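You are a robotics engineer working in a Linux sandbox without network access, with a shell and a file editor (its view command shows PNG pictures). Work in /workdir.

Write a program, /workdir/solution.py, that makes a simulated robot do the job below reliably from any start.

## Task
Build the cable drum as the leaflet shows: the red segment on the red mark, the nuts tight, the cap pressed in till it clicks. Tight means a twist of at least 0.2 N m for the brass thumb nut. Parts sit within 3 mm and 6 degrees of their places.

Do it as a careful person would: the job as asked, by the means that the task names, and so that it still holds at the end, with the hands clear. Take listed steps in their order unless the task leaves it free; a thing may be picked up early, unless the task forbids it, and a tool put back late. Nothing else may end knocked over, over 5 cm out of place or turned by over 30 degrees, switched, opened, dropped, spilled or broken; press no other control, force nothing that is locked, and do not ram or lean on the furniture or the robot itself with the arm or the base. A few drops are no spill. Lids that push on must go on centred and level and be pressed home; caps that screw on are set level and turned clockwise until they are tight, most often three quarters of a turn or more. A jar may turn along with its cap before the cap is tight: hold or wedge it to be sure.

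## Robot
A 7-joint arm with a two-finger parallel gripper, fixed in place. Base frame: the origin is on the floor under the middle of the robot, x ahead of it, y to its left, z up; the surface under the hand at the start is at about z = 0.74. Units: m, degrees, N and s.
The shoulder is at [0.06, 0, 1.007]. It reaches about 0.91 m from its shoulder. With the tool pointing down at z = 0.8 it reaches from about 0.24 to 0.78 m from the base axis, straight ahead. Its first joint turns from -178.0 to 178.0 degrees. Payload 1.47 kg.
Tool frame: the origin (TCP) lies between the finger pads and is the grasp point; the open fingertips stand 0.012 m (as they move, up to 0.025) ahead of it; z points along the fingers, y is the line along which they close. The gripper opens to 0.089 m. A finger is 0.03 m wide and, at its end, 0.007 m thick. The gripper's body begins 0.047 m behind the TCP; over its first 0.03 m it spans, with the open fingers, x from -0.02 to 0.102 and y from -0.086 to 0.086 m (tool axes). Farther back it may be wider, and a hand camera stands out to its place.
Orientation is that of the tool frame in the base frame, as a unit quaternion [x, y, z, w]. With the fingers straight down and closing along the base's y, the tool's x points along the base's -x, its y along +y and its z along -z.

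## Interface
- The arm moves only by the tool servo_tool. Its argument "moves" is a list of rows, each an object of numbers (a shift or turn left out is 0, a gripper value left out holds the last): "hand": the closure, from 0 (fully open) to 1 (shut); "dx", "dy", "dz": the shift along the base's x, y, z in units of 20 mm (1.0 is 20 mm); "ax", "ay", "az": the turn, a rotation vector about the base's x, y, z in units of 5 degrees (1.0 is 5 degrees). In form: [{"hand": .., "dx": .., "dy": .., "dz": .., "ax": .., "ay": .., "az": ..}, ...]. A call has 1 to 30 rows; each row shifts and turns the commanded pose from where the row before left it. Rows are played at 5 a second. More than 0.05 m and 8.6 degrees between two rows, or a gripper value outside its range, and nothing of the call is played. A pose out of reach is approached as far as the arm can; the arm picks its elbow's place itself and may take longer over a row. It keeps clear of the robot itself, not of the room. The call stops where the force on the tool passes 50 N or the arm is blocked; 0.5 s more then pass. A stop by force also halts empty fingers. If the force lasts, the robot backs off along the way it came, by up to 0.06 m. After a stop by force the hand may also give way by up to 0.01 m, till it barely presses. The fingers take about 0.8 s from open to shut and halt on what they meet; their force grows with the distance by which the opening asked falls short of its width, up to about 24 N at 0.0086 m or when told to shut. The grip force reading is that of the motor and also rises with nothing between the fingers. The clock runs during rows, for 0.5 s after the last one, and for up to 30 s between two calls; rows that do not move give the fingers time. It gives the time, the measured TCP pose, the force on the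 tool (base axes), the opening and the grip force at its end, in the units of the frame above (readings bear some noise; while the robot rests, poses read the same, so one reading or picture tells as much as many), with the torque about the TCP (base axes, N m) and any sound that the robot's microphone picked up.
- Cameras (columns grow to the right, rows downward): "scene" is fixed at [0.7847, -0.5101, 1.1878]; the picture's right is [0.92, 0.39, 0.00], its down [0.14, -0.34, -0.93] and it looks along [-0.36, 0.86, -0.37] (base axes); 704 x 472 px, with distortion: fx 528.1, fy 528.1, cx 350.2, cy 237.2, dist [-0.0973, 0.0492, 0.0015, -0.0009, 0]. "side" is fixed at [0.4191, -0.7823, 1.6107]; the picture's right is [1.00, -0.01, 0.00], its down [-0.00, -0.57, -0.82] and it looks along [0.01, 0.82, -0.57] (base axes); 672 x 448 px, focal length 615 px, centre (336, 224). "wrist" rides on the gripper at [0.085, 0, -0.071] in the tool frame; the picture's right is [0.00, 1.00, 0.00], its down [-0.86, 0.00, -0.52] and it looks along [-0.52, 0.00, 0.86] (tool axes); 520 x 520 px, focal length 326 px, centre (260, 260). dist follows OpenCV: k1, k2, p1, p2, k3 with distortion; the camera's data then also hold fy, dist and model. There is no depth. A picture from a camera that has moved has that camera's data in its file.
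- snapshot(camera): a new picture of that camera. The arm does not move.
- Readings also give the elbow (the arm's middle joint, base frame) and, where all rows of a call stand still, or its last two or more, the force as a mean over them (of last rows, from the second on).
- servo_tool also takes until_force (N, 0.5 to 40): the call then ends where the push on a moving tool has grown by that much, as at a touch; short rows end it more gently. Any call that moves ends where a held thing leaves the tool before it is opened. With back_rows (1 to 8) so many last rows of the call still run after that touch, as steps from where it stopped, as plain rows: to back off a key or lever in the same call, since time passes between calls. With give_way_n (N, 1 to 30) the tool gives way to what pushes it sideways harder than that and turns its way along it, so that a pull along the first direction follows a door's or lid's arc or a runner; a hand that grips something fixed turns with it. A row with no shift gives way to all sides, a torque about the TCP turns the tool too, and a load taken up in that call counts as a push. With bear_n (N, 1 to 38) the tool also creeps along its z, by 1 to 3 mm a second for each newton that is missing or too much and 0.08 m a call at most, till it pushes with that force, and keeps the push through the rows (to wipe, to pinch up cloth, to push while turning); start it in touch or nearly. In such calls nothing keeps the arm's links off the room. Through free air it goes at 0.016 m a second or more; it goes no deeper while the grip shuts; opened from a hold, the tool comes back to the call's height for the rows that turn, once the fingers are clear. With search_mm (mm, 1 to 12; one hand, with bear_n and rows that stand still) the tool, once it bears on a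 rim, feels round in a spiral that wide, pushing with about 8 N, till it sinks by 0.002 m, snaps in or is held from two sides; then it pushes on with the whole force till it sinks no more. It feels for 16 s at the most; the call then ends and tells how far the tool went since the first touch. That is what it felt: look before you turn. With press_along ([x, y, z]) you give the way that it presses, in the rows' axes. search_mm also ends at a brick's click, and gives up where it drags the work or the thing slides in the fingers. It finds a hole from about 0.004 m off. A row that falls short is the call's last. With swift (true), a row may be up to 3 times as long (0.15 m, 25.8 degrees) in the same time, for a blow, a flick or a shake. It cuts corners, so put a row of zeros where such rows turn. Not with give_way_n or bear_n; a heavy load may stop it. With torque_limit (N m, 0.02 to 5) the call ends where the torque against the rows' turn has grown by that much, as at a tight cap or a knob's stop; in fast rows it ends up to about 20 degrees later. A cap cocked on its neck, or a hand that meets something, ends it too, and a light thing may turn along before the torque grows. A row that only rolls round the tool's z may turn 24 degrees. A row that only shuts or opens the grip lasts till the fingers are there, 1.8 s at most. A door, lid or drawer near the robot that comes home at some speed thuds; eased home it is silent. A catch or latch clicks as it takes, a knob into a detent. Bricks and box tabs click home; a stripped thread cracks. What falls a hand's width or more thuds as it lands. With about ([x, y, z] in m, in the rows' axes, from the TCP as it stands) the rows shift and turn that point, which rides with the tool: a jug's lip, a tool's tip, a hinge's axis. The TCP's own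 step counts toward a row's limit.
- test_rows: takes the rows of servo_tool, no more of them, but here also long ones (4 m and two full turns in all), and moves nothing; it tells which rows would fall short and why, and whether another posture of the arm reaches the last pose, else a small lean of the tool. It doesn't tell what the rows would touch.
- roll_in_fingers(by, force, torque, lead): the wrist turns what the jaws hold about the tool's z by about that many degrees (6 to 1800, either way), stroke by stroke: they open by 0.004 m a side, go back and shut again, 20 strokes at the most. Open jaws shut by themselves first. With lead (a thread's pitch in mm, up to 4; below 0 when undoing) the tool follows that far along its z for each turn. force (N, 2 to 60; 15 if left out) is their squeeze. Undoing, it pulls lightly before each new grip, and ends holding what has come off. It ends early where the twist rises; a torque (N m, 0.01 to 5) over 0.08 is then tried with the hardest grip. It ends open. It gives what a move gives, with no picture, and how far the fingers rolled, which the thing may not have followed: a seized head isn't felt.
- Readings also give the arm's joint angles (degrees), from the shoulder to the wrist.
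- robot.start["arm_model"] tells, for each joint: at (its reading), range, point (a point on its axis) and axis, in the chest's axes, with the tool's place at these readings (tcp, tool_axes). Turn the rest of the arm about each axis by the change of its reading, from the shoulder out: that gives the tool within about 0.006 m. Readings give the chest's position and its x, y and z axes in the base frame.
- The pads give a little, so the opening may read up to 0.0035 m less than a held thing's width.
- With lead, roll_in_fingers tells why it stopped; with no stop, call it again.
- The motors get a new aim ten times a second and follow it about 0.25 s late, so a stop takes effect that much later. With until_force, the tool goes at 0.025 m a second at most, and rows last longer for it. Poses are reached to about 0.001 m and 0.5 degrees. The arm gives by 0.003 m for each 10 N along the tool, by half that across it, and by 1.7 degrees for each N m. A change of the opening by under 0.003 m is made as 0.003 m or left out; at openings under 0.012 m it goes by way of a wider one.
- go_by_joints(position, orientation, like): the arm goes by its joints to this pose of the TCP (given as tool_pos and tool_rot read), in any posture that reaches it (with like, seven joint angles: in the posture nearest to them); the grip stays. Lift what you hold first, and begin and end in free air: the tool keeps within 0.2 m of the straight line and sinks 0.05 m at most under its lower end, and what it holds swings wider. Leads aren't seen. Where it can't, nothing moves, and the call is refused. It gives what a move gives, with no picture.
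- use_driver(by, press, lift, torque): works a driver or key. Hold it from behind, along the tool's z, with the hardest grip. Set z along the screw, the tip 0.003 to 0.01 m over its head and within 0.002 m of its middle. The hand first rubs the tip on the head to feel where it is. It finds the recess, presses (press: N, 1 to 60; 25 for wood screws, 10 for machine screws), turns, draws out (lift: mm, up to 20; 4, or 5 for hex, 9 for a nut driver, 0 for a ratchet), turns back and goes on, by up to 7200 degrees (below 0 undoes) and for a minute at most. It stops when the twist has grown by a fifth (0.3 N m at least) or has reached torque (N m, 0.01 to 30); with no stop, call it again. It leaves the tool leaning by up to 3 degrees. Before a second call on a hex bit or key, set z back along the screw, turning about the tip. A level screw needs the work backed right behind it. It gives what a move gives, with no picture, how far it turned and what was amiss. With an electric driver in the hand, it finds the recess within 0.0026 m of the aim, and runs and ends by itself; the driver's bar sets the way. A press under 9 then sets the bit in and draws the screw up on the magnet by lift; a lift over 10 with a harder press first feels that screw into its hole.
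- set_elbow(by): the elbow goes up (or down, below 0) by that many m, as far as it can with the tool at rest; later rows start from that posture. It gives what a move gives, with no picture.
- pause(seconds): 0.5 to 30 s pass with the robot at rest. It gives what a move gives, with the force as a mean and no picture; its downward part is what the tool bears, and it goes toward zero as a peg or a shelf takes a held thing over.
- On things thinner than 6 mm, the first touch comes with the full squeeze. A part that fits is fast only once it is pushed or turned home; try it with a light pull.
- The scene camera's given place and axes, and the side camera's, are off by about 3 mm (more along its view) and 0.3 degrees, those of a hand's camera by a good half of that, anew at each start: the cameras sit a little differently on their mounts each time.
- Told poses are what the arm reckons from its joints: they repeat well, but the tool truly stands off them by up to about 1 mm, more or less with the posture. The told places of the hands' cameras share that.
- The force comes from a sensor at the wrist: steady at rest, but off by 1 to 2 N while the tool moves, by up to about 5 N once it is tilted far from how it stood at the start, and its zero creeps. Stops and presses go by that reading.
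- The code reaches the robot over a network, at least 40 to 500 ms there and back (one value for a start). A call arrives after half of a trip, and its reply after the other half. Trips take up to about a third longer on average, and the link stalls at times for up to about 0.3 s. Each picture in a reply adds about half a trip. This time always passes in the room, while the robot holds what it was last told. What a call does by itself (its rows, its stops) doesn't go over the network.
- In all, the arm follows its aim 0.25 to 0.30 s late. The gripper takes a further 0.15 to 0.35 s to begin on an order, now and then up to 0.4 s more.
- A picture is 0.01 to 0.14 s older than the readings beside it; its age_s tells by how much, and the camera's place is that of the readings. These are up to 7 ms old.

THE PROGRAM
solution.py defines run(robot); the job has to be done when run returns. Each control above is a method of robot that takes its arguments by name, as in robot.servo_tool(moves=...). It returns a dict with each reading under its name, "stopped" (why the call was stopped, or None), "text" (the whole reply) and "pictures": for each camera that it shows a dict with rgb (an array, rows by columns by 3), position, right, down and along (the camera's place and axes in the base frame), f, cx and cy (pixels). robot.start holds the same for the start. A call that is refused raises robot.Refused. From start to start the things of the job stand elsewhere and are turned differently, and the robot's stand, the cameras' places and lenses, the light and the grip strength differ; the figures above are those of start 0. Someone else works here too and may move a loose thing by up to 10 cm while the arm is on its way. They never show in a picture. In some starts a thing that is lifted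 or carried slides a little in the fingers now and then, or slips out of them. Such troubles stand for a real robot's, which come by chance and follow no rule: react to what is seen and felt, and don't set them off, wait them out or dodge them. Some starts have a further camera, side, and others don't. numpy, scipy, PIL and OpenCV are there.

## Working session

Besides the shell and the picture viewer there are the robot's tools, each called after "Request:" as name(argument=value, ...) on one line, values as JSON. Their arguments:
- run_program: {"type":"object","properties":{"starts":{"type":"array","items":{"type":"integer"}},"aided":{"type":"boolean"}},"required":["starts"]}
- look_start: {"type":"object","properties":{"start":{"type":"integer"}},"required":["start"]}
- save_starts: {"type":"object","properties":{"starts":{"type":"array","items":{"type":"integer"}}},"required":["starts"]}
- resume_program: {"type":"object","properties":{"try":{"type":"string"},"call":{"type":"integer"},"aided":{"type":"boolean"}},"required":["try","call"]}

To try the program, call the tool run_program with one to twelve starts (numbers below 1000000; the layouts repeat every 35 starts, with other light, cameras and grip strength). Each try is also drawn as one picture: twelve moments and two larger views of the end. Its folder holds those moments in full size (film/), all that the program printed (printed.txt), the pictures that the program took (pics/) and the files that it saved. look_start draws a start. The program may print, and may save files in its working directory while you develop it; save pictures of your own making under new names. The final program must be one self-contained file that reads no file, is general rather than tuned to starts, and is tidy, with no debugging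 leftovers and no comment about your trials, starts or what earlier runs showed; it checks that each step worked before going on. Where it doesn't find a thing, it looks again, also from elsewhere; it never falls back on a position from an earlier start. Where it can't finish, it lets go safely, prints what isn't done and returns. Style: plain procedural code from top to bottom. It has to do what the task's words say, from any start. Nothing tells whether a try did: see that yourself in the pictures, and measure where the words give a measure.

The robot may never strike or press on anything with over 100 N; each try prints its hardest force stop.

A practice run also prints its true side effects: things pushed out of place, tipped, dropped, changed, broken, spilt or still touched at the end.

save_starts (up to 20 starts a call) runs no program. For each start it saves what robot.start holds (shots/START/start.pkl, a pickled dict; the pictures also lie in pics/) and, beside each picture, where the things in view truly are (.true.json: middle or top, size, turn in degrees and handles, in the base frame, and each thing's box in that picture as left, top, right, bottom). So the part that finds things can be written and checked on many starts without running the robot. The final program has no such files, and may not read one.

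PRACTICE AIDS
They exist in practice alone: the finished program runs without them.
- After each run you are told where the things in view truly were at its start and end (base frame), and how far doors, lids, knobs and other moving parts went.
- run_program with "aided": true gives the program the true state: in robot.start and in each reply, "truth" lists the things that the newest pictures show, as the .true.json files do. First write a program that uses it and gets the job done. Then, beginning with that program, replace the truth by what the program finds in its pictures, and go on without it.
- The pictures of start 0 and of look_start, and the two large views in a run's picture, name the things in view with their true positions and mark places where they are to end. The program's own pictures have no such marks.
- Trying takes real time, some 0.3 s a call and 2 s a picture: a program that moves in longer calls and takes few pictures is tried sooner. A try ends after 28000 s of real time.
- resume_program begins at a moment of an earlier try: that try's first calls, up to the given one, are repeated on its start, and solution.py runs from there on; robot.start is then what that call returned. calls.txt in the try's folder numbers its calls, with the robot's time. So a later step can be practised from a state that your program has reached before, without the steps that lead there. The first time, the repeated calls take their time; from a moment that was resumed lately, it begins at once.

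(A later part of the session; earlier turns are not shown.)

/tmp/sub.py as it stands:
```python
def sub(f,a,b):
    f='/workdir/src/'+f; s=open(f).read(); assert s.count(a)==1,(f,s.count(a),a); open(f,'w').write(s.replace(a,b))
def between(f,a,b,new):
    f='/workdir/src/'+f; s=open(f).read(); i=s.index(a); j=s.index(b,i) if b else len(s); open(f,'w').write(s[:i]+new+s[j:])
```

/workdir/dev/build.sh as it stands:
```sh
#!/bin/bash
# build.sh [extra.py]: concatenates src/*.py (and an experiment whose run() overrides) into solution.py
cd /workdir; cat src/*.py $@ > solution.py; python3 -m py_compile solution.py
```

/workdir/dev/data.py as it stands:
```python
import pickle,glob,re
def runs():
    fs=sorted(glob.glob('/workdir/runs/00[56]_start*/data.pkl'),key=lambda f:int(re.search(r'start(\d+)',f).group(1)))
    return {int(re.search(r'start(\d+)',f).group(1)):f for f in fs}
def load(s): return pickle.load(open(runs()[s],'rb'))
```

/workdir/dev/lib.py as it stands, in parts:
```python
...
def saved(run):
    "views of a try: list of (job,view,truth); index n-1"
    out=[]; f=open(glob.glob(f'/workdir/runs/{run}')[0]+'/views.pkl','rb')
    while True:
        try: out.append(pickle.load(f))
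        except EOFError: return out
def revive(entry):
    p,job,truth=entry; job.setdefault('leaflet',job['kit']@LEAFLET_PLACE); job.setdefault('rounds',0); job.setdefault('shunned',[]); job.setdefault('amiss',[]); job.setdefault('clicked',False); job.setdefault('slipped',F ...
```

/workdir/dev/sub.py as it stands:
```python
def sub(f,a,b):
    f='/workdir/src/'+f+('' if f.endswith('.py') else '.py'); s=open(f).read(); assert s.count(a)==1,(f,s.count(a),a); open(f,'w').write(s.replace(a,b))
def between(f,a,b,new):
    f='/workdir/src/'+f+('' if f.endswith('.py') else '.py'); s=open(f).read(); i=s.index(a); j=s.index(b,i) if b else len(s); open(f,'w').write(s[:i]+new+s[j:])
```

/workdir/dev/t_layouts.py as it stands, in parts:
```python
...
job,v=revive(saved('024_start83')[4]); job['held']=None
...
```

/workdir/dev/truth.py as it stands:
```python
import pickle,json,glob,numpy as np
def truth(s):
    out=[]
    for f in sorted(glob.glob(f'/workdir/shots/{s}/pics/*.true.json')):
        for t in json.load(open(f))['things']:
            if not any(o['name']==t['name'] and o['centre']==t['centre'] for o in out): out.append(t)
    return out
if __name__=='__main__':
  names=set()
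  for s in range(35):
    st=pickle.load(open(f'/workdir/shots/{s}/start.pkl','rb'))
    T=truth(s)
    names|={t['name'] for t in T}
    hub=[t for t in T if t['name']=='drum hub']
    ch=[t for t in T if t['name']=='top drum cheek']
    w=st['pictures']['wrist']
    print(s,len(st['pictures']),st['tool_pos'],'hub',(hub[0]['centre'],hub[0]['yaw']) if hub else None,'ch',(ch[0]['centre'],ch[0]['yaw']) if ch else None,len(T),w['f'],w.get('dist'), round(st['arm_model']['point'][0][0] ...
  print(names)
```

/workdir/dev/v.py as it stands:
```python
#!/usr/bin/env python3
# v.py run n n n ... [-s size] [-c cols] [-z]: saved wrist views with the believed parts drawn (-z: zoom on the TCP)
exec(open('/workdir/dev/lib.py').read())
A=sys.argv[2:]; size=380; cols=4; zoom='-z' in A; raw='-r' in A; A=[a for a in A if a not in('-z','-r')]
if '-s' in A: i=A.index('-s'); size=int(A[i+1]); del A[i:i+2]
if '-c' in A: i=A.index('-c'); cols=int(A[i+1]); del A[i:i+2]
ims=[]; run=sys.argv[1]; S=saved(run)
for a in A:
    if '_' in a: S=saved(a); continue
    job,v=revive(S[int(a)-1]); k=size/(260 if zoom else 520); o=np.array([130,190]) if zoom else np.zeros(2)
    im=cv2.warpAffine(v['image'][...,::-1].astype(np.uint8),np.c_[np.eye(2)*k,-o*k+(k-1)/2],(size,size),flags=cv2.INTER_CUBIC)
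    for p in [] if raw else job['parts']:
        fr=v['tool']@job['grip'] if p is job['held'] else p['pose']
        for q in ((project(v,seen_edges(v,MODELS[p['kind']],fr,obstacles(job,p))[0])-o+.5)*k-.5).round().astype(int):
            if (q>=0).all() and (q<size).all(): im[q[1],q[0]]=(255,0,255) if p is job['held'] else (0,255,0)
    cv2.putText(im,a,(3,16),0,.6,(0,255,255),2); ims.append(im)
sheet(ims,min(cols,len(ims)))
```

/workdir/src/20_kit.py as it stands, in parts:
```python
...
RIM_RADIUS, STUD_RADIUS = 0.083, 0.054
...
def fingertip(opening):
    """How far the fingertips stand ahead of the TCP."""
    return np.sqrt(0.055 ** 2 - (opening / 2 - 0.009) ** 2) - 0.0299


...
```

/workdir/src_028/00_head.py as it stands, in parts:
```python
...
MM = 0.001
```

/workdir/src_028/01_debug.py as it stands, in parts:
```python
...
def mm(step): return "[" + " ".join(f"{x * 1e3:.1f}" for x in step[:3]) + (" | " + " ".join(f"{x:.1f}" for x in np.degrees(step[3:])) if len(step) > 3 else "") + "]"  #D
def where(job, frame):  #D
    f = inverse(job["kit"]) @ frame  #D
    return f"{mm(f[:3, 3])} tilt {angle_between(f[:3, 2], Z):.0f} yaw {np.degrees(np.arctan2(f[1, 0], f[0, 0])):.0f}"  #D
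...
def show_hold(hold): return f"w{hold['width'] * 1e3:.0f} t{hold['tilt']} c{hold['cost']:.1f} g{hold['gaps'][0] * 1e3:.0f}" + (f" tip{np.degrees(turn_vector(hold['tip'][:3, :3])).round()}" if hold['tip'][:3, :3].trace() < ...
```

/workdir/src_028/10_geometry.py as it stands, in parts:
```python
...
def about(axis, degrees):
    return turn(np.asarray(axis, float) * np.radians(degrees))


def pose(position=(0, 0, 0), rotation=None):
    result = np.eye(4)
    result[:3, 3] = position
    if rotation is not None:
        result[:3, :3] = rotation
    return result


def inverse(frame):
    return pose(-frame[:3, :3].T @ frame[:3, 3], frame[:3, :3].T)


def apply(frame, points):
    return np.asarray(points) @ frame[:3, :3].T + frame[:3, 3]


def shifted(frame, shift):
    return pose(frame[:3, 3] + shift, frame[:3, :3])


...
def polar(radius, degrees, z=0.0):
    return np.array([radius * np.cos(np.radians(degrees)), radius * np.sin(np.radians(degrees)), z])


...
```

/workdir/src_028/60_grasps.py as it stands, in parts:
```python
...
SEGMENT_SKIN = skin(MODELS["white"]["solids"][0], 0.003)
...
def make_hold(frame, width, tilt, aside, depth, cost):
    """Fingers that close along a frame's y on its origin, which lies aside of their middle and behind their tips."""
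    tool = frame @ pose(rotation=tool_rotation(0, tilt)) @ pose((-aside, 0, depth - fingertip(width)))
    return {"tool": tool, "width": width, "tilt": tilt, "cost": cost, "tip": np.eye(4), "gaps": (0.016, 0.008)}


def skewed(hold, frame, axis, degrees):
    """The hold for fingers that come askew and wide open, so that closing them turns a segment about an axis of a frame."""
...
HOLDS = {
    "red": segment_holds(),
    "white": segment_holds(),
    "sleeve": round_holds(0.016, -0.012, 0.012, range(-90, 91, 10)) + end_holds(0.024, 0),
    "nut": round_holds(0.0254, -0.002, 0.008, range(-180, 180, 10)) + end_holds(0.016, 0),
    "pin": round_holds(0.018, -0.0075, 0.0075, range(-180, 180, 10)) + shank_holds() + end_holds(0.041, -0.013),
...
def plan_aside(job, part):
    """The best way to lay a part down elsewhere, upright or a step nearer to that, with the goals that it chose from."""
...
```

Request:
run_program(starts=[123,124,158,159,170,148,193,194], aided=true)

```text
start 123: the program ran to its end; ended at 1432 s after 563 calls; force stops 0; side effects: none; picture: runs/029_start123/film.png
truly, at the start (base frame, m): red rim segment middle [0.355, 0.503, 0.765], turned -43.0 degrees; white rim segment middle [0.229, 0.664, 0.763], turned -39.0 degrees; white rim segment middle [0.411, 0.56, 0.765], turned -47.0 degrees; white rim segment middle [0.381, 0.708, 0.755], turned 143.0 degrees; white rim segment middle [0.298, 0.447, 0.765], turned -44.0 degrees; white rim segment middle [0.198, 0.6, 0.765], turned 133.0 degrees; top drum cheek middle [0.687, 0.206, 0.771], turned -45.0 degrees; spacer sleeve middle [0.243, 0.439, 0.766], turned 12.0 degrees; spacer sleeve middle [0.2, 0.48, 0.766], turned -168.0 degrees; spacer sleeve middle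 [0.315, 0.308, 0.748], turned -43.0 degrees; anchor pin middle [0.646, 0.052, 0.776], turned -45.0 degrees; brass thumb nut middle [0.424, 0.223, 0.752], turned -35.0 degrees; brass thumb nut middle [0.277, 0.39, 0.761], turned 176.0 degrees; brass thumb nut middle [0.382, 0.304, 0.761], turned 20.0 degrees; shaft cap middle [0.566, 0.142, 0.763], turned -34.0 degrees
truly, at the end (base frame, m): red rim segment middle [0.451, 0.331, 0.799], turned -45.0 degrees; white rim segment middle [0.583, 0.366, 0.799], turned 75.0 degrees; white rim segment middle [0.563, 0.443, 0.799], turned 135.0 degrees; white rim segment middle [0.444, 0.794, 0.755], turned 148.0 degrees; white rim segment middle [0.528, 0.311, 0.799], turned 15.0 degrees; white rim segment middle [0.487, 0.462, 0.799], turned -165.0 degrees; top drum cheek middle [0.687, 0.206, 0.771], turned -45.0 degrees; spacer sleeve middle [0.243, 0.439, 0.766], turned 12.0 degrees; spacer sleeve middle [0.2, 0.48, 0.766], turned -168.0 degrees; spacer sleeve middle [0.315, 0.308, 0.748], turned -43.0 degrees; anchor pin middle [0.646, 0.052, 0.776], turned -45.0 degrees; brass thumb nut middle [0.424, 0.223, 0.752], turned -35.0 degrees; brass thumb nut middle [0.277, 0.39, 0.761], turned 176.0 degrees; brass thumb nut middle [0.382, 0.304, 0.761], turned 20.0 degrees; shaft cap middle [0.566, 0.142, 0.763], turned -34.0 degrees
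Not done: still to be built in: white rim segment, spacer sleeve, spacer sleeve, spacer sleeve, top drum cheek, brass thumb nut, brass thumb nut, brass thumb nut, anchor pin, shaft cap.

start 124: the program ran to its end; ended at 1066 s after 524 calls; force stops 0; side effects: none; picture: runs/029_start124/film.png
truly, at the start (base frame, m): red rim segment middle [0.425, 0.432, 0.765], turned -43.0 degrees; white rim segment middle [0.308, 0.561, 0.765], turned -57.0 degrees; white rim segment middle [0.482, 0.489, 0.765], turned -47.0 degrees; white rim segment middle [0.374, 0.666, 0.762], turned -88.0 degrees; white rim segment middle [0.369, 0.376, 0.765], turned -44.0 degrees; white rim segment middle [0.192, 0.425, 0.755], turned -19.0 degrees; top drum cheek middle [0.758, 0.136, 0.771], turned -45.0 degrees; spacer sleeve middle [0.336, 0.463, 0.766], turned 79.0 degrees; spacer sleeve middle [0.461, 0.573, 0.766], turned -170.0 degrees; spacer sleeve middle [0.381, 0.268, 0.752], turned 52.0 degrees; anchor pin middle [0.717, -0.019, 0.776], turned -45.0 degrees; brass thumb nut middle [0.5, 0.144, 0.751], turned -80.0 degrees; brass thumb nut middle [0.569, 0.13, 0.761], turned -45.0 degrees; brass thumb nut middle [0.623, 0.084, 0.761], turned -134.0 degrees; shaft cap middle [0.663, 0.033, 0.763], turned -45.0 degrees; drum parts board middle [0.557, 0.295, 0.76], turned -45.0 degrees
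truly, at the end (base frame, m): red rim segment middle [0.523, 0.261, 0.799], turned -45.0 degrees; white rim segment middle [0.653, 0.295, 0.799], turned 75.0 degrees; white rim segment middle [0.634, 0.371, 0.799], turned 135.0 degrees; white rim segment middle [0.598, 0.24, 0.799], turned 15.0 degrees; white rim segment middle [0.558, 0.392, 0.799], turned -165.0 degrees; top drum cheek middle [0.578, 0.316, 0.822], turned -45.0 degrees; spacer sleeve middle [0.592, 0.368, 0.8], turned 153.0 degrees; spacer sleeve middle [0.525, 0.302, 0.8], turned -145.0 degrees; spacer sleeve middle [0.616, 0.277, 0.8], turned -22.0 degrees; anchor pin middle [0.52, 0.257, 0.811], turned -45.0 degrees; brass thumb nut middle [0.592, 0.368, 0.824], turned -5.0 degrees; brass thumb nut middle [0.616, 0.278, 0.824], turned -52.0 degrees; brass thumb nut middle [0.525, 0.302, 0.824], turned -127.0 degrees; shaft cap middle [0.578, 0.316, 0.844], turned -46.0 degrees; drum hub middle [0.578, 0.316, 0.798], turned -45.0 degrees; drum parts board middle [0.557, 0.295, 0.76], turned -45.0 degrees
The red rim segment slipped out of the fingers and is searched for.
The nut is tight at 0.26 N m.
The nut is tight at 0.24 N m.
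The nut is tight at 0.25 N m.
The drum is built.

start 158: the program ran to its end; ended at 1244 s after 519 calls; force stops 0; side effects: none; picture: runs/029_start158/film.png
truly, at the start (base frame, m): red rim segment middle [0.355, 0.503, 0.765], turned -43.0 degrees; white rim segment middle [0.229, 0.664, 0.763], turned -39.0 degrees; white rim segment middle [0.411, 0.56, 0.765], turned -47.0 degrees; white rim segment middle [0.381, 0.708, 0.755], turned 143.0 degrees; white rim segment middle [0.298, 0.447, 0.765], turned -44.0 degrees; white rim segment middle [0.198, 0.6, 0.765], turned 133.0 degrees; top drum cheek middle [0.687, 0.206, 0.771], turned -45.0 degrees; spacer sleeve middle [0.243, 0.439, 0.766], turned 12.0 degrees; spacer sleeve middle [0.2, 0.48, 0.766], turned -168.0 degrees; spacer sleeve middle [0.315, 0.308, 0.748], turned -43.0 degrees; anchor pin middle [0.646, 0.052, 0.776], turned -45.0 degrees; brass thumb nut middle [0.424, 0.223, 0.752], turned -35.0 degrees; brass thumb nut middle [0.277, 0.39, 0.761], turned 176.0 degrees; brass thumb nut middle [0.382, 0.304, 0.761], turned 20.0 degrees; shaft cap middle [0.566, 0.142, 0.763], turned -34.0 degrees
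truly, at the end (base frame, m): red rim segment middle [0.452, 0.331, 0.799], turned -45.0 degrees; white rim segment middle [0.583, 0.367, 0.799], turned 74.0 degrees; white rim segment middle [0.563, 0.442, 0.799], turned 135.0 degrees; white rim segment middle [0.432, 0.776, 0.755], turned 143.0 degrees; white rim segment middle [0.528, 0.311, 0.799], turned 15.0 degrees; white rim segment middle [0.487, 0.463, 0.799], turned -165.0 degrees; top drum cheek middle [0.687, 0.206, 0.771], turned -45.0 degrees; spacer sleeve middle [0.243, 0.439, 0.766], turned 12.0 degrees; spacer sleeve middle [0.2, 0.48, 0.766], turned -168.0 degrees; spacer sleeve middle [0.315, 0.308, 0.748], turned -43.0 degrees; anchor pin middle [0.646, 0.052, 0.776], turned -45.0 degrees; brass thumb nut middle [0.424, 0.223, 0.752], turned -35.0 degrees; brass thumb nut middle [0.277, 0.39, 0.761], turned 176.0 degrees; brass thumb nut middle [0.382, 0.304, 0.761], turned 20.0 degrees; shaft cap middle [0.566, 0.142, 0.763], turned -34.0 degrees
Not done: still to be built in: white rim segment, spacer sleeve, spacer sleeve, spacer sleeve, top drum cheek, brass thumb nut, brass thumb nut, brass thumb nut, anchor pin, shaft cap.

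start 159: the program ran to its end; ended at 1457 s after 653 calls; force stops 0; side effects: none; picture: runs/029_start159/film.png
truly, at the start (base frame, m): red rim segment middle [0.425, 0.432, 0.765], turned -43.0 degrees; white rim segment middle [0.308, 0.561, 0.765], turned -57.0 degrees; white rim segment middle [0.482, 0.489, 0.765], turned -47.0 degrees; white rim segment middle [0.374, 0.666, 0.762], turned -88.0 degrees; white rim segment middle [0.369, 0.376, 0.765], turned -44.0 degrees; white rim segment middle [0.192, 0.425, 0.755], turned -19.0 degrees; top drum cheek middle [0.758, 0.136, 0.771], turned -45.0 degrees; spacer sleeve middle [0.336, 0.463, 0.766], turned 79.0 degrees; spacer sleeve middle [0.461, 0.573, 0.766], turned -170.0 degrees; spacer sleeve middle [0.381, 0.268, 0.752], turned 52.0 degrees; anchor pin middle [0.717, -0.019, 0.776], turned -45.0 degrees; brass thumb nut middle [0.5, 0.144, 0.751], turned -80.0 degrees; brass thumb nut middle [0.569, 0.13, 0.761], turned -45.0 degrees; brass thumb nut middle [0.623, 0.084, 0.761], turned -134.0 degrees; shaft cap middle [0.663, 0.033, 0.763], turned -45.0 degrees; drum parts board middle [0.557, 0.295, 0.76], turned -45.0 degrees
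truly, at the end (base frame, m): red rim segment middle [0.523, 0.26, 0.799], turned -45.0 degrees; white rim segment middle [0.633, 0.371, 0.799], turned 135.0 degrees; white rim segment middle [0.654, 0.295, 0.799], turned 75.0 degrees; white rim segment middle [0.558, 0.391, 0.799], turned -165.0 degrees; white rim segment middle [0.598, 0.24, 0.799], turned 15.0 degrees; white rim segment middle [0.502, 0.336, 0.799], turned -105.0 degrees; top drum cheek middle [0.578, 0.316, 0.822], turned -45.0 degrees; spacer sleeve middle [0.526, 0.302, 0.8], turned 112.0 degrees; spacer sleeve middle [0.593, 0.368, 0.8], turned -80.0 degrees; spacer sleeve middle [0.616, 0.277, 0.8], turned -18.0 degrees; anchor pin middle [0.52, 0.257, 0.811], turned -30.0 degrees; brass thumb nut middle [0.592, 0.368, 0.824], turned -4.0 degrees; brass thumb nut middle [0.526, 0.302, 0.824], turned -8.0 degrees; brass thumb nut middle [0.616, 0.277, 0.824], turned -143.0 degrees; shaft cap middle [0.578, 0.316, 0.844], turned -45.0 degrees; drum hub middle [0.578, 0.316, 0.798], turned -45.0 degrees
The nut is tight at 0.28 N m.
The nut is tight at 0.28 N m.
The nut is tight at 0.28 N m.
The drum is built.

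start 170: the program ran to its end; ended at 1209 s after 514 calls; force stops 0; side effects: none; picture: runs/029_start170/film.png
truly, at the start (base frame, m): red rim segment middle [0.249, 0.468, 0.765], turned -43.0 degrees; white rim segment middle [0.064, 0.536, 0.765], turned -129.0 degrees; white rim segment middle [0.305, 0.524, 0.765], turned -47.0 degrees; white rim segment middle [0.232, 0.663, 0.765], turned -87.0 degrees; white rim segment middle [0.192, 0.411, 0.765], turned -44.0 degrees; white rim segment middle [0.069, 0.409, 0.755], turned -53.0 degrees; top drum cheek middle [0.581, 0.171, 0.771], turned -45.0 degrees; spacer sleeve middle [0.115, 0.471, 0.766], turned -130.0 degrees; spacer sleeve middle [0.17, 0.362, 0.766], turned -122.0 degrees; spacer sleeve middle [0.306, 0.251, 0.766], turned -45.0 degrees; anchor pin middle [0.645, -0.049, 0.749], turned 50.0 degrees; brass thumb nut middle [0.349, 0.208, 0.761], turned -45.0 degrees; brass thumb nut middle [0.4, 0.149, 0.761], turned 83.0 degrees; brass thumb nut middle [0.434, 0.123, 0.761], turned -45.0 degrees; shaft cap middle [0.486, 0.068, 0.763], turned -45.0 degrees; drum hub middle [0.401, 0.351, 0.798], turned -45.0 degrees
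truly, at the end (base frame, m): red rim segment middle [0.345, 0.296, 0.799], turned -45.0 degrees; white rim segment middle [0.477, 0.331, 0.799], turned 75.0 degrees; white rim segment middle [0.457, 0.407, 0.799], turned 135.0 degrees; white rim segment middle [0.326, 0.371, 0.799], turned -105.0 degrees; white rim segment middle [0.381, 0.427, 0.799], turned -165.0 degrees; white rim segment middle [0.421, 0.275, 0.799], turned 15.0 degrees; top drum cheek middle [0.401, 0.351, 0.822], turned -45.0 degrees; spacer sleeve middle [0.415, 0.403, 0.8], turned -71.0 degrees; spacer sleeve middle [0.349, 0.337, 0.8], turned 179.0 degrees; spacer sleeve middle [0.439, 0.312, 0.8], turned -121.0 degrees; anchor pin middle [0.342, 0.292, 0.811], turned 71.0 degrees; brass thumb nut middle [0.439, 0.313, 0.824], turned -9.0 degrees; brass thumb nut middle [0.415, 0.403, 0.824], turned 106.0 degrees; brass thumb nut middle [0.349, 0.337, 0.824], turned -37.0 degrees; shaft cap middle [0.401, 0.351, 0.844], turned 1.0 degrees; drum hub middle [0.401, 0.351, 0.798], turned -45.0 degrees
The nut is tight at 0.26 N m.
The nut is tight at 0.27 N m.
The nut is tight at 0.26 N m.
The drum is built.

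start 148: the program ran to its end; ended at 1177 s after 513 calls; force stops 0; side effects: none; picture: runs/029_start148/film.png
truly, at the start (base frame, m): red rim segment middle [0.355, 0.503, 0.765], turned -43.0 degrees; white rim segment middle [0.264, 0.593, 0.765], turned -48.0 degrees; white rim segment middle [0.411, 0.56, 0.765], turned -47.0 degrees; white rim segment middle [0.336, 0.651, 0.765], turned -4.0 degrees; white rim segment middle [0.298, 0.447, 0.765], turned -44.0 degrees; white rim segment middle [0.135, 0.597, 0.755], turned -150.0 degrees; top drum cheek middle [0.687, 0.206, 0.771], turned -45.0 degrees; spacer sleeve middle [0.26, 0.533, 0.766], turned 67.0 degrees; spacer sleeve middle [0.374, 0.264, 0.748], turned 133.0 degrees; spacer sleeve middle [0.3, 0.375, 0.766], turned 43.0 degrees; anchor pin middle [0.646, 0.052, 0.776], turned -45.0 degrees; brass thumb nut middle [0.472, 0.242, 0.761], turned -36.0 degrees; brass thumb nut middle [0.477, 0.185, 0.761], turned -153.0 degrees; brass thumb nut middle [0.545, 0.126, 0.761], turned 36.0 degrees; shaft cap middle [0.592, 0.104, 0.763], turned -45.0 degrees; drum hub middle [0.507, 0.387, 0.798], turned -45.0 degrees
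truly, at the end (base frame, m): red rim segment middle [0.451, 0.331, 0.799], turned -45.0 degrees; white rim segment middle [0.487, 0.462, 0.799], turned -165.0 degrees; white rim segment middle [0.562, 0.442, 0.799], turned 135.0 degrees; white rim segment middle [0.583, 0.366, 0.799], turned 75.0 degrees; white rim segment middle [0.528, 0.311, 0.799], turned 15.0 degrees; white rim segment middle [0.432, 0.407, 0.799], turned -105.0 degrees; top drum cheek middle [0.507, 0.386, 0.822], turned -45.0 degrees; spacer sleeve middle [0.521, 0.438, 0.8], turned 156.0 degrees; spacer sleeve middle [0.455, 0.372, 0.8], turned -76.0 degrees; spacer sleeve middle [0.546, 0.348, 0.8], turned -137.0 degrees; anchor pin middle [0.448, 0.328, 0.811], turned -45.0 degrees; brass thumb nut middle [0.455, 0.372, 0.824], turned -45.0 degrees; brass thumb nut middle [0.545, 0.348, 0.824], turned -161.0 degrees; brass thumb nut middle [0.521, 0.438, 0.824], turned 34.0 degrees; shaft cap middle [0.507, 0.386, 0.844], turned -15.0 degrees; drum hub middle [0.507, 0.386, 0.798], turned -45.0 degrees
The nut is tight at 0.29 N m.
The nut is tight at 0.30 N m.
The brass thumb nut slipped out of the fingers and is searched for.
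The nut is tight at 0.32 N m.
The drum is built.

start 193: the program ran to its end; ended at 1370 s after 662 calls; force stops 0; side effects: none; picture: runs/029_start193/film.png
truly, at the start (base frame, m): red rim segment middle [0.355, 0.503, 0.765], turned -43.0 degrees; white rim segment middle [0.229, 0.664, 0.763], turned -39.0 degrees; white rim segment middle [0.411, 0.56, 0.765], turned -47.0 degrees; white rim segment middle [0.381, 0.708, 0.755], turned 143.0 degrees; white rim segment middle [0.298, 0.447, 0.765], turned -44.0 degrees; white rim segment middle [0.198, 0.6, 0.765], turned 133.0 degrees; top drum cheek middle [0.687, 0.206, 0.771], turned -45.0 degrees; spacer sleeve middle [0.243, 0.439, 0.766], turned 12.0 degrees; spacer sleeve middle [0.2, 0.48, 0.766], turned -168.0 degrees; spacer sleeve middle [0.315, 0.308, 0.748], turned -43.0 degrees; anchor pin middle [0.646, 0.052, 0.776], turned -45.0 degrees; brass thumb nut middle [0.424, 0.223, 0.752], turned -35.0 degrees; brass thumb nut middle [0.277, 0.39, 0.761], turned 176.0 degrees; brass thumb nut middle [0.382, 0.304, 0.761], turned 20.0 degrees; shaft cap middle [0.566, 0.142, 0.763], turned -34.0 degrees; drum hub middle [0.507, 0.387, 0.798], turned -45.0 degrees
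truly, at the end (base frame, m): red rim segment middle [0.452, 0.331, 0.799], turned -45.0 degrees; white rim segment middle [0.563, 0.442, 0.799], turned 134.0 degrees; white rim segment middle [0.528, 0.311, 0.799], turned 15.0 degrees; white rim segment middle [0.432, 0.407, 0.799], turned 75.0 degrees; white rim segment middle [0.488, 0.462, 0.799], turned -165.0 degrees; white rim segment middle [0.583, 0.366, 0.799], turned 74.0 degrees; top drum cheek middle [0.508, 0.386, 0.822], turned -45.0 degrees; spacer sleeve middle [0.546, 0.348, 0.8], turned -47.0 degrees; spacer sleeve middle [0.522, 0.438, 0.8], turned -93.0 degrees; spacer sleeve middle [0.455, 0.372, 0.8], turned -76.0 degrees; anchor pin middle [0.449, 0.328, 0.811], turned -45.0 degrees; brass thumb nut middle [0.522, 0.439, 0.824], turned 77.0 degrees; brass thumb nut middle [0.545, 0.348, 0.824], turned 169.0 degrees; brass thumb nut middle [0.455, 0.373, 0.824], turned 15.0 degrees; shaft cap middle [0.507, 0.387, 0.844], turned -34.0 degrees; drum hub middle [0.507, 0.387, 0.798], turned -45.0 degrees
The nut is tight at 0.26 N m.
The nut is tight at 0.26 N m.
The nut is tight at 0.26 N m.
The drum is built.

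start 194: the program ran to its end; ended at 1182 s after 554 calls; force stops 0; side effects: none; picture: runs/029_start194/film.png
truly, at the start (base frame, m): red rim segment middle [0.425, 0.432, 0.765], turned -43.0 degrees; white rim segment middle [0.308, 0.561, 0.765], turned -57.0 degrees; white rim segment middle [0.482, 0.489, 0.765], turned -47.0 degrees; white rim segment middle [0.374, 0.666, 0.762], turned -88.0 degrees; white rim segment middle [0.369, 0.376, 0.765], turned -44.0 degrees; white rim segment middle [0.192, 0.425, 0.755], turned -19.0 degrees; top drum cheek middle [0.758, 0.136, 0.771], turned -45.0 degrees; spacer sleeve middle [0.336, 0.463, 0.766], turned 79.0 degrees; spacer sleeve middle [0.461, 0.573, 0.766], turned -170.0 degrees; spacer sleeve middle [0.381, 0.268, 0.752], turned 52.0 degrees; anchor pin middle [0.717, -0.019, 0.776], turned -45.0 degrees; brass thumb nut middle [0.5, 0.144, 0.751], turned -80.0 degrees; brass thumb nut middle [0.569, 0.13, 0.761], turned -45.0 degrees; brass thumb nut middle [0.623, 0.084, 0.761], turned -134.0 degrees; shaft cap middle [0.663, 0.033, 0.763], turned -45.0 degrees; drum parts board middle [0.557, 0.295, 0.76], turned -45.0 degrees
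truly, at the end (base frame, m): red rim segment middle [0.522, 0.261, 0.799], turned -45.0 degrees; white rim segment middle [0.653, 0.295, 0.799], turned 75.0 degrees; white rim segment middle [0.633, 0.372, 0.799], turned 135.0 degrees; white rim segment middle [0.598, 0.24, 0.799], turned 15.0 degrees; white rim segment middle [0.558, 0.392, 0.799], turned -165.0 degrees; white rim segment middle [0.502, 0.336, 0.799], turned -105.0 degrees; top drum cheek middle [0.578, 0.316, 0.822], turned -45.0 degrees; spacer sleeve middle [0.591, 0.368, 0.8], turned 169.0 degrees; spacer sleeve middle [0.526, 0.302, 0.8], turned -140.0 degrees; spacer sleeve middle [0.615, 0.278, 0.8], turned -22.0 degrees; anchor pin middle [0.52, 0.258, 0.811], turned -45.0 degrees; brass thumb nut middle [0.592, 0.368, 0.824], turned -160.0 degrees; brass thumb nut middle [0.525, 0.302, 0.824], turned -37.0 degrees; brass thumb nut middle [0.616, 0.278, 0.824], turned -143.0 degrees; shaft cap middle [0.578, 0.316, 0.844], turned -14.0 degrees; drum hub middle [0.578, 0.316, 0.798], turned -45.0 degrees
The white rim segment slipped out of the fingers and is searched for.
The nut is tight at 0.25 N m.
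The nut is tight at 0.25 N m.
The nut is tight at 0.31 N m.
The drum is built.
```

```bash
cd /workdir; for s in 123 158 193; do echo == $s; grep -v "seed\|      call" runs/029_start$s/log.txt | awk '/STEP/{k++} k==6' | head -24 | cut -c1-170; done
```

```text
== 123
481 STEP white 133
498  inspect white [63, 64, 65, 66] 0.58 [-319.8 148.8 -1.3] tilt 90 yaw 8 moved [-0.5 2.1 -0.6] 
498  plan None
498  aside plan (14.09, 'w24 t0 c8.2 g16 tip[18.  0.  0.]', '[-264.0 -47.0 16.3] tilt 40 yaw 125')
515  last look 67 0.64 [0.0 -0.2 -0.2 | -0.0 -0.0 -0.0] 
522  gripped 0.0 [-0.4 -0.9 -3.6 | 0.2 0.1 -0.0] [-0.7, 0.2, 3.8]
552  inspect white [68, 69, 70, 71, 72] 0.64 [-322.5 175.0 -2.2] tilt 88 yaw 8 moved [14.9 19.2 -5.0] 
552  plan None
552  aside plan (18.57, 'w24 t0 c9.6 g12 tip[-25.   0.   0.]', '[-264.0 -47.0 16.3] tilt 40 yaw 125')
561  last look 73 0.61 [-0.1 -0.3 0.4 | -0.0 0.0 0.1] 
567  gripped 0.0 [0.4 -0.2 -2.7 | -0.2 0.2 0.2] [-0.4, 0.5, 2.8]
595  inspect white [74, 75, 76, 77, 78] 0.59 [-324.7 193.4 -1.8] tilt 91 yaw -171 moved [10.2 14.2 -5.7] 
595  plan None
595  aside plan (24.19, 'w24 t0 c11.0 g12 tip[-32.   0.   0.]', '[-264.0 -47.0 16.3] tilt 40 yaw 125')
603  last look 79 0.67 [-0.2 0.2 0.2 | -0.0 0.0 0.1] 
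609  gripped 0.0 [-0.1 -0.2 -1.4 | -0.1 0.0 -0.2] [-0.2, 0.3, 2.7]
632  inspect white [80, 81, 82, 83, 84] 0.57 [-326.9 206.5 -1.6] tilt 90 yaw -169 moved [6.5 10.1 -7.0] 
632  plan None
632  aside plan (26.2, 'w24 t0 c11.0 g12 tip[-32.   0.   0.]', '[-264.0 -47.0 16.3] tilt 40 yaw 125')
640  last look 85 0.67 [-0.1 -0.2 0.0 | 0.0 -0.0 0.1] 
646  gripped 0.0 [-0.2 0.3 -0.2 | 0.1 0.0 -0.4] [-0.5, 0.5, 1.7]
682  inspect white [86, 87, 88, 89, 90] 0.56 [-330.0 223.6 -1.8] tilt 90 yaw -168 moved [9.0 14.4 -6.6] 
682  plan None
724  inspect white [91, 92, 93, 94, 95] 0.53 [-330.5 225.9 -2.6] tilt 98 yaw -168 moved [1.3 2.0 -0.8] TRUTH [-1.1 -0.7 0.1] tilt 90 vs 98
== 158
358 STEP white 81
394  inspect white [53, 54, 55, 56] 0.54 [-317.8 135.9 -2.3] tilt 90 yaw 8 moved [-0.6 -0.2 -1.4] 
394  plan None
394  aside plan (13.25, 'w24 t0 c8.2 g16 tip[-18.   0.   0.]', '[-264.0 -47.0 16.3] tilt 40 yaw 105')
402  last look 57 0.61 [0.4 -0.0 0.8 | 0.0 0.0 0.0] 
407  gripped 0.0 [0.0 -0.3 -3.5 | -0.3 0.3 -0.3] [0.3, -0.2, 3.2]
446   found white 0.54 [-320.4 159.9 -1.6] tilt 87 yaw 11 TRUTH [-0.4 0.8 -0.8] tilt 90 vs 87
482  inspect white [69, 70, 71, 72] 0.57 [-320.9 159.0 -2.9] tilt 90 yaw -169 moved [-1.0 -0.2 -1.2] 
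482  plan None
482  aside plan (16.46, 'w24 t0 c11.0 g12 tip[32.  0.  0.]', '[-264.0 -47.0 16.3] tilt 40 yaw 105')
490  last look 73 0.73 [-0.1 0.2 1.0 | -0.0 -0.0 -0.1] 
496  gripped 0.0 [0.0 0.1 -1.5 | -0.4 0.2 -0.1] [0.2, 0.5, 0.6]
518  inspect white [74, 75, 76, 77, 78] 0.63 [-323.5 172.2 -2.2] tilt 90 yaw 9 moved [6.1 10.4 -7.3] 
518  plan None
518  aside plan (19.21, 'w24 t0 c9.6 g12 tip[-25.   0.   0.]', '[-264.0 -47.0 16.3] tilt 40 yaw 105')
526  last look 79 0.65 [0.0 -0.1 0.4 | 0.0 0.0 0.0] 
532  gripped 0.0 [-0.0 0.3 -2.6 | -0.1 0.5 0.1] [0.3, 0.6, 1.5]
552  inspect white [80, 81, 82, 83, 84] 0.59 [-326.1 190.7 -2.5] tilt 91 yaw -171 moved [9.9 14.2 -6.2] 
552  plan None
552  aside plan (24.12, 'w24 t0 c11.0 g12 tip[-32.   0.   0.]', '[-264.0 -47.0 16.3] tilt 40 yaw 105')
560  last look 85 0.69 [-0.0 0.1 0.5 | -0.0 0.0 0.1] 
567  gripped 0.0 [-0.5 0.3 -1.9 | -0.5 -0.2 0.1] [-0.2, -0.3, 2.3]
590  inspect white [86, 87, 88, 89, 90] 0.56 [-327.6 206.3 -2.1] tilt 90 yaw -173 moved [8.4 11.3 -7.3] 
590  plan None
== 193
371 STEP white 74
396  inspect white [52, 53, 54, 55] 0.62 [-317.2 138.0 -2.2] tilt 90 yaw 8 moved [0.1 -0.0 -0.9] 
396  plan None
396  aside plan (12.79, 'w24 t0 c8.2 g16 tip[-18.   0.   0.]', '[-264.0 -47.0 16.3] tilt 40 yaw 105')
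404  last look 56 0.66 [0.1 -0.0 0.2 | 0.0 0.0 -0.0] 
411  gripped 0.0247 [0.3 0.1 -0.6 | 0.1 0.1 -0.3] [0.1, 0.3, 1.7]
412  lifted [-316.7 138.4 1.7] tilt 108 yaw -172 to [-316.3 137.9 20.8] tilt 108 yaw -172
416   grip 57 0.12 [0.1 0.2 0.1 | 0.0 -0.0 0.0] TRUTH [0.7 -1.0 3.3] tilt 158 vs 40
433  inspect white [58, 59] 0.8 [-263.5 -46.2 12.5] tilt 0 yaw 126 moved [0.5 0.1 -3.4] 
433  plan (0.0, 'w24 t0 c0.0 g16', '[-71.2 -41.1 67.0] tilt 180 yaw 120')
441  last look 60 0.75 [0.0 -0.2 0.3 | 0.0 0.0 -0.0] 
447  gripped 0.0239 [0.0 -0.1 0.1 | -0.3 -0.1 -0.0] [-0.1, 0.4, 0.6]
449  lifted [-263.4 -46.3 12.7] tilt 0 yaw 126 to [-263.1 -46.8 48.0] tilt 0 yaw 126
452   grip 61 0.73 [-0.1 -0.4 -0.2 | -0.0 0.1 -0.0] 
457   lowered [-0.1 0.3 -0.0 | 0.1 0.2 0.1] [-2.2, -1.9, 4.2]
461   seated [62] 0.73 [0.6 0.3 -0.0 | 0.0 0.0 0.1] 
```

```bash
cd /workdir && awk '$1>=512 && $1<=524' runs/029_start123/log.txt | cut -c1-200; awk '$1>=400 && $1<=410' runs/029_start158/log.txt | cut -c1-200; grep -n "" runs/029_start158/calls.txt | awk -F'[ :]+' 'NR>=140 && NR<=165' | cut -c1-200; python3 dev/v.py 029_start158 55 56 57 58 029_start123 65 66 67 73 -s 400
```

```text
512       call 201 go_by_joints  F [-0.5, 0.6, 0.5] {}
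515  last look 67 0.64 [0.0 -0.2 -0.2 | -0.0 -0.0 -0.0] 
522  gripped 0.0 [-0.4 -0.9 -3.6 | 0.2 0.1 -0.0] [-0.7, 0.2, 3.8]
402  last look 57 0.61 [0.4 -0.0 0.8 | 0.0 0.0 0.0] 
407  gripped 0.0 [0.0 -0.3 -3.5 | -0.3 0.3 -0.3] [0.3, -0.2, 3.2]
140:140 323.5 s servo_tool
141:141 323.7 s snapshot
142:142 329.6 s servo_tool
143:143 329.7 s snapshot
144:144 333.4 s servo_tool
145:145 335.3 s servo_tool
146:146 335.4 s snapshot
147:147 338.3 s servo_tool
148:148 339.8 s servo_tool
149:149 341.2 s servo_tool
150:150 342.8 s servo_tool
151:151 344.6 s servo_tool
152:152 349.2 s servo_tool
153:153 349.3 s snapshot
154:154 350.4 s servo_tool
155:155 354.1 s servo_tool
156:156 355.4 s servo_tool
157:157 357.5 s servo_tool
158:158 357.6 s snapshot
159:159 359.6 s servo_tool
160:160 364.4 s servo_tool
161:161 364.6 s snapshot
162:162 367.0 s servo_tool
163:163 367.2 s snapshot
164:164 384.1 s servo_tool
165:165 384.3 s snapshot
```

View /workdir/view/a.png

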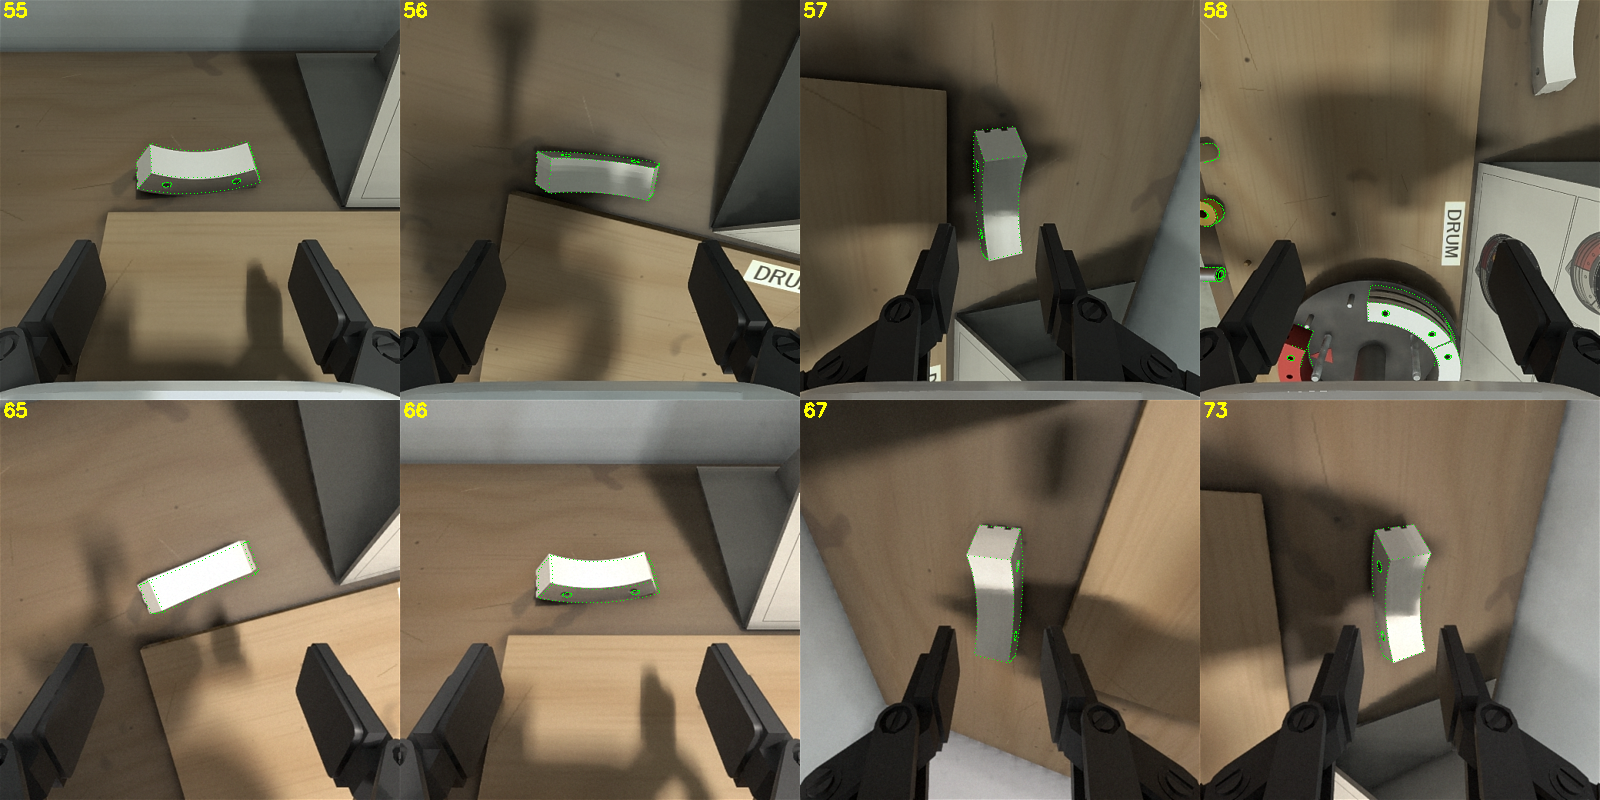

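```bash
cd /workdir && cat > /tmp/e.py <<'E'
exec(open('/workdir/dev/sub.py').read())
between('60_grasps','def skewed(','def round_holds','''def skewed(hold, frame, axis, degrees):
    """The hold for fingers that come askew and wide open, so that closing them turns a segment about an axis of a frame."""
    rise = frame[:3, 2] * 0.012 * norm(np.cross(axis, Z)) * abs(np.sin(np.radians(degrees)))
    tip = shifted(frame @ pose(rotation=about(axis, degrees)) @ inverse(frame), rise)
    x, y, z = apply(inverse(tip @ hold["tool"]), SEGMENT_SKIN).T
    gap = round(2 * abs(y[(abs(x) < 0.016) & (z < 0.026)]).max(initial=0.012) - hold["width"], 3)
    cost = hold["cost"] + 3 + abs(degrees) / 5
    if rise.any():
        # The higher finger has to reach well down its side of the segment, or it would slide over the top.
        across = apply(inverse(frame), SEGMENT_SKIN)[:, 1]
        bite = fingertip(hold["width"]) - max(z[(abs(x) < 0.01) & (side * across > 0.009)].min(initial=1) for side in (-1, 1))
        cost += max(0.009 - bite, 0) * 600 if bite > 0.0045 else np.inf
    return dict(hold, tip=tip, gaps=(gap + 0.012, gap + 0.007), cost=cost)


''')
between('60_grasps','    for over, tilt, depth in itertools.product((-90, 90)','def cheek_holds','''    for angle, over, tilt, depth in itertools.product((0, -18, 18), (-90, 90), (0, -15, 15, -30, 30, 45), (0.005, 0.001, -0.003)):
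        frame = pose(polar(RIM_RADIUS - 0.001, 90 + angle) - Y * RIM_RADIUS, about(X, over))
        hold = make_hold(frame, 0.024, tilt, 0, depth, 1 + abs(angle) / 12 + abs(tilt) / 40 + (0.005 - depth) * 80)
        holds += [hold] + [skewed(hold, frame, axis, skew) for skew in skews for axis in ((X,) if angle else (X, Z))]
    return [hold for hold in holds if np.isfinite(hold["cost"])]


''')
E
python3 /tmp/e.py; cat > dev/t_far.py <<'E'
exec(open('/workdir/dev/lib.py').read())
print(len(HOLDS['white']))
S=saved('029_start158'); job,v=revive(S[56])
part=[p for p in job['parts'] if p['kind']=='white' and not p['built']][-1]; base=inverse(job['kit'])@part['pose']
for dv,yaw in [(0,0),(2,0),(-2,0),(6,0),(13,0),(25,0),(40,0),(60,0),(10,20),(10,-30),(25,45),(25,90),(25,-60)]:
    part['pose']=job['kit']@pose(base[:3,3]+Y*dv*MM,about(Z,yaw)@base[:3,:3]); t=time.time()
    plan,_=plan_aside(job,part)
    print(dv,yaw,plan and (round(plan['cost'],1),show_hold(plan['hold']),plan['gap'],mm(apply(plan['hold']['tool'],Z*fingertip(.024))),where(job,plan['target'])),'%.1fs'%(time.time()-t))
E
python3 dev/t_far.py; cat dev/t_layouts.py
```

```text
1848
0 0 (np.float64(15.3), 'w24 t0 c9.8 g18 tip[-18.   0.   0.]', np.float64(0.013000000000000001), '[25.3 -4.0 -0.0]', '[-264.0 -47.0 16.3] tilt 40 yaw 105') 1.2s
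2 0 (np.float64(15.0), 'w24 t0 c9.8 g18 tip[-18.   0.   0.]', np.float64(0.013000000000000001), '[-25.3 -4.0 -0.0]', '[-264.0 -47.0 16.3] tilt 40 yaw 125') 1.1s
-2 0 (np.float64(15.1), 'w24 t0 c7.8 g16 tip[-10.   0.   0.]', np.float64(0.016), '[-25.3 -4.0 -0.0]', '[-264.0 -47.0 16.3] tilt 40 yaw 125') 1.2s
6 0 (np.float64(14.4), 'w24 t0 c9.8 g18 tip[-18.   0.   0.]', np.float64(0.018000000000000002), '[-25.3 -4.0 -0.0]', '[-264.0 -47.0 16.3] tilt 40 yaw 125') 0.9s
13 0 (np.float64(15.0), 'w24 t0 c9.8 g18 tip[-18.   0.   0.]', np.float64(0.018000000000000002), '[-25.3 -4.0 -0.0]', '[-264.0 -47.0 16.3] tilt 40 yaw 125') 0.7s
25 0 (np.float64(16.3), 'w24 t0 c10.5 g18 tip[-25.   0.   0.]', np.float64(0.018000000000000002), '[25.3 -0.0 -0.0]', '[-264.0 -47.0 19.3] tilt 40 yaw 105') 0.6s
40 0 (np.float64(18.0), 'w24 t0 c10.5 g18 tip[-25.   0.   0.]', np.float64(0.018000000000000002), '[25.3 -0.0 -0.0]', '[-264.0 -47.0 19.3] tilt 40 yaw 105') 0.4s
60 0 (np.float64(20.5), 'w24 t0 c13.1 g23 tip[-32.   0.   0.]', np.float64(0.023), '[25.3 -0.0 -0.0]', '[-264.0 -47.0 19.3] tilt 40 yaw 105') 0.2s
10 20 (np.float64(16.3), 'w24 t-15 c9.2 g16 tip[-18.   0.   0.]', np.float64(0.016), '[-0.3 -0.0 -0.0]', '[-264.0 -47.0 23.3] tilt 40 yaw 85') 1.4s
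10 -30 (np.float64(12.5), 'w24 t15 c6.7 g15 tip[-10.   0.   0.]', np.float64(0.015), '[0.3 -0.0 -0.0]', '[-264.0 -47.0 23.3] tilt 40 yaw 125') 1.3s
25 45 (np.float64(15.5), 'w24 t30 c8.9 g16 tip[10.  0.  0.]', np.float64(0.016), '[-26.8 -7.6 0.0]', '[-336.0 -59.0 19.3] tilt 40 yaw 145') 1.4s
25 90 (np.float64(9.1), 'w24 t30 c3.9 g16', 0.016, '[-26.8 -7.6 0.0]', '[-336.0 -59.0 19.3] tilt 40 yaw 145') 0.5s
25 -60 (np.float64(8.5), 'w24 t15 c3.5 g16', 0.008, '[-26.1 -7.9 0.0]', '[-264.0 -47.0 16.3] tilt 40 yaw 145') 0.8s
# plans every layout offline from approximate true poses: t_layouts.py starts...
exec(open('/workdir/dev/lib.py').read())
from truth import truth
job,v=revive(saved('024_start83')[4]); job['held']=None
def mid(kind): P=MODELS[kind]['edges'][:,:3]; return (P.min(0)+P.max(0))/2
def true_pose(kind,t,rng):
    best=None
    for d in range(0,360,5) if t['tilt']>2 else [0]:
        R=about(polar(1,d),t['tilt']); x=np.linalg.solve(np.c_[R[:,0],R[:,1],-polar(1,t['yaw']),][[0,1,2]][:, :3]+1e-9*np.eye(3),Z*0) if 0 else None
        n=R[:,2]; h=polar(1,t['yaw']+(178 if kind in SEGMENTS else 0))
        if abs(n[2])>.05: x=unit(h-Z*(h@n)/n[2])
        elif abs(h@n)<.05: x=unit(h-n*(h@n))
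        else: continue
        R=np.c_[x,np.cross(n,x),n]; f=pose(np.array(t['centre'])-R@mid(kind)-Z*.0005,R); P=apply(f,MODELS[kind]['edges'][:,:3])
        D=[distance(s,P).min() for s in placed([BOARD,TABLE,PIN_BLOCK],job['kit'])]; c=-min(min(D),0)+min(abs(x) for x in D)*.3+rng.uniform(0,.0007)
        if best is None or c<best[0]: best=(c,f)
    return best[1]
def rest(kind,p,R):
    p=p.copy(); hull=MODELS[kind]['edges'][:,:3]@R.T
    p[2]=(ground_height(job,p+hull)-hull[:,2]).max(); return pose(p,R)
def setup(s):
    T=truth(s); rng=np.random.default_rng(s); st=pickle.load(open(f'/workdir/shots/{s}/start.pkl','rb'))
    ch=[t for t in T if t['name']=='top drum cheek'][0]; job['kit']=pose(np.r_[ch['centre'][:2],.7528]-B45@[.255,0,0],B45)
    job['reading']=st; job['arm']=arm_sizes(st); job['mount']=np.eye(4)
    job['leaflet']=find_leaflet(job,[make_view(job,p) for p in st['pictures'].values()])
    job['parts']=[dict(kind=KIND[t['name']],pose=true_pose(KIND[t['name']],t,rng),built=False,tries=0) for t in T if t['name'] in KIND and t is not ch]
    job['parts'].append(dict(kind='cheek',pose=job['kit']@CHEEK_REST@pose(rotation=about(Z,ch['yaw']+45)),built=False,tries=0))
def simulate(s):
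    setup(s); out=[]
    for kind,seat in SEATS:
        seat=job['kit']@seat; seq=[]
        for attempt in range(8):
            loose=[p for p in job['parts'] if p['kind']==kind and not p['built']]
            if not loose: break
            part=min(loose,key=lambda p:p['tries']); part['tries']+=1
            plan=plan_move(job,part,seat_goals(kind,seat),fitting_holds(kind))
            if plan: part['pose'],part['built']=seat,True; seq.append(f"{plan['cost']:.0f}"); break
            plan,_=plan_aside(job,part)
            if not plan: seq.append('STUCK'+where(job,part['pose'])); continue
            T=plan['target']; a=T[:3,2]; t=angle_between(a,Z); seq.append(f"a{t:.0f}({plan['cost']:.0f} t{plan['hold']['tilt']} v{(inverse(job['kit'])@T)[1,3]*1e3:.0f})"); part['tries']-=.7
            part['pose']=rest(kind,T[:3,3],swing(a,Z if t<45 or t>135 and kind in SEGMENTS else unit(a*[1,1,0]))@T[:3,:3])
        else: part['pose'],part['built']=seat,True; seq=sorted(set(seq))+['FAIL']
        if len(seq)>1: out.append(kind+':'+','.join(seq))
    print(s,' '.join(out),flush=True)
if __name__=='__main__':
    for s in map(int,sys.argv[1:]): simulate(s)
```

```bash
cd /workdir; (OMP_NUM_THREADS=1 python3 dev/t_layouts.py $(seq 0 2 34) > /tmp/l0.txt 2>&1 &  OMP_NUM_THREADS=1 python3 dev/t_layouts.py $(seq 1 2 34) > /tmp/l1.txt 2>&1; wait); cat /tmp/l0.txt /tmp/l1.txt | sort -n | sed -E 's/ (sleeve|nut|pin):a[^:]*( |$)/ /g' | grep -E "white|red|STUCK|FAIL|Error" | cut -c1-220
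```

```text
4 white:a0(3 t38 v49),0
7 white:a0(4 t38 v49),0 
8 white:a40(5 t0 v13),0
15 white:a0(2 t25 v-71),0
16 white:a0(15 t38 v61),1 nut:a24(3 t-70 v-71),0
17 white:a0(15 t38 v37),1 nut:a24(4 t80 v1),1
18 white:a40(15 t0 v25),0 
19 white:a40(5 t0 v13),0 
20 white:a0(5 t25 v-11),0 
25 white:a0(3 t25 v-71),5
29 white:a0(11 t7 v-71),0
30 white:a40(7 t0 v-47),0
33 white:a0(2 t25 v13),0
```

```bash
cd /workdir && dev/build.sh
```

```text
(no output)
```

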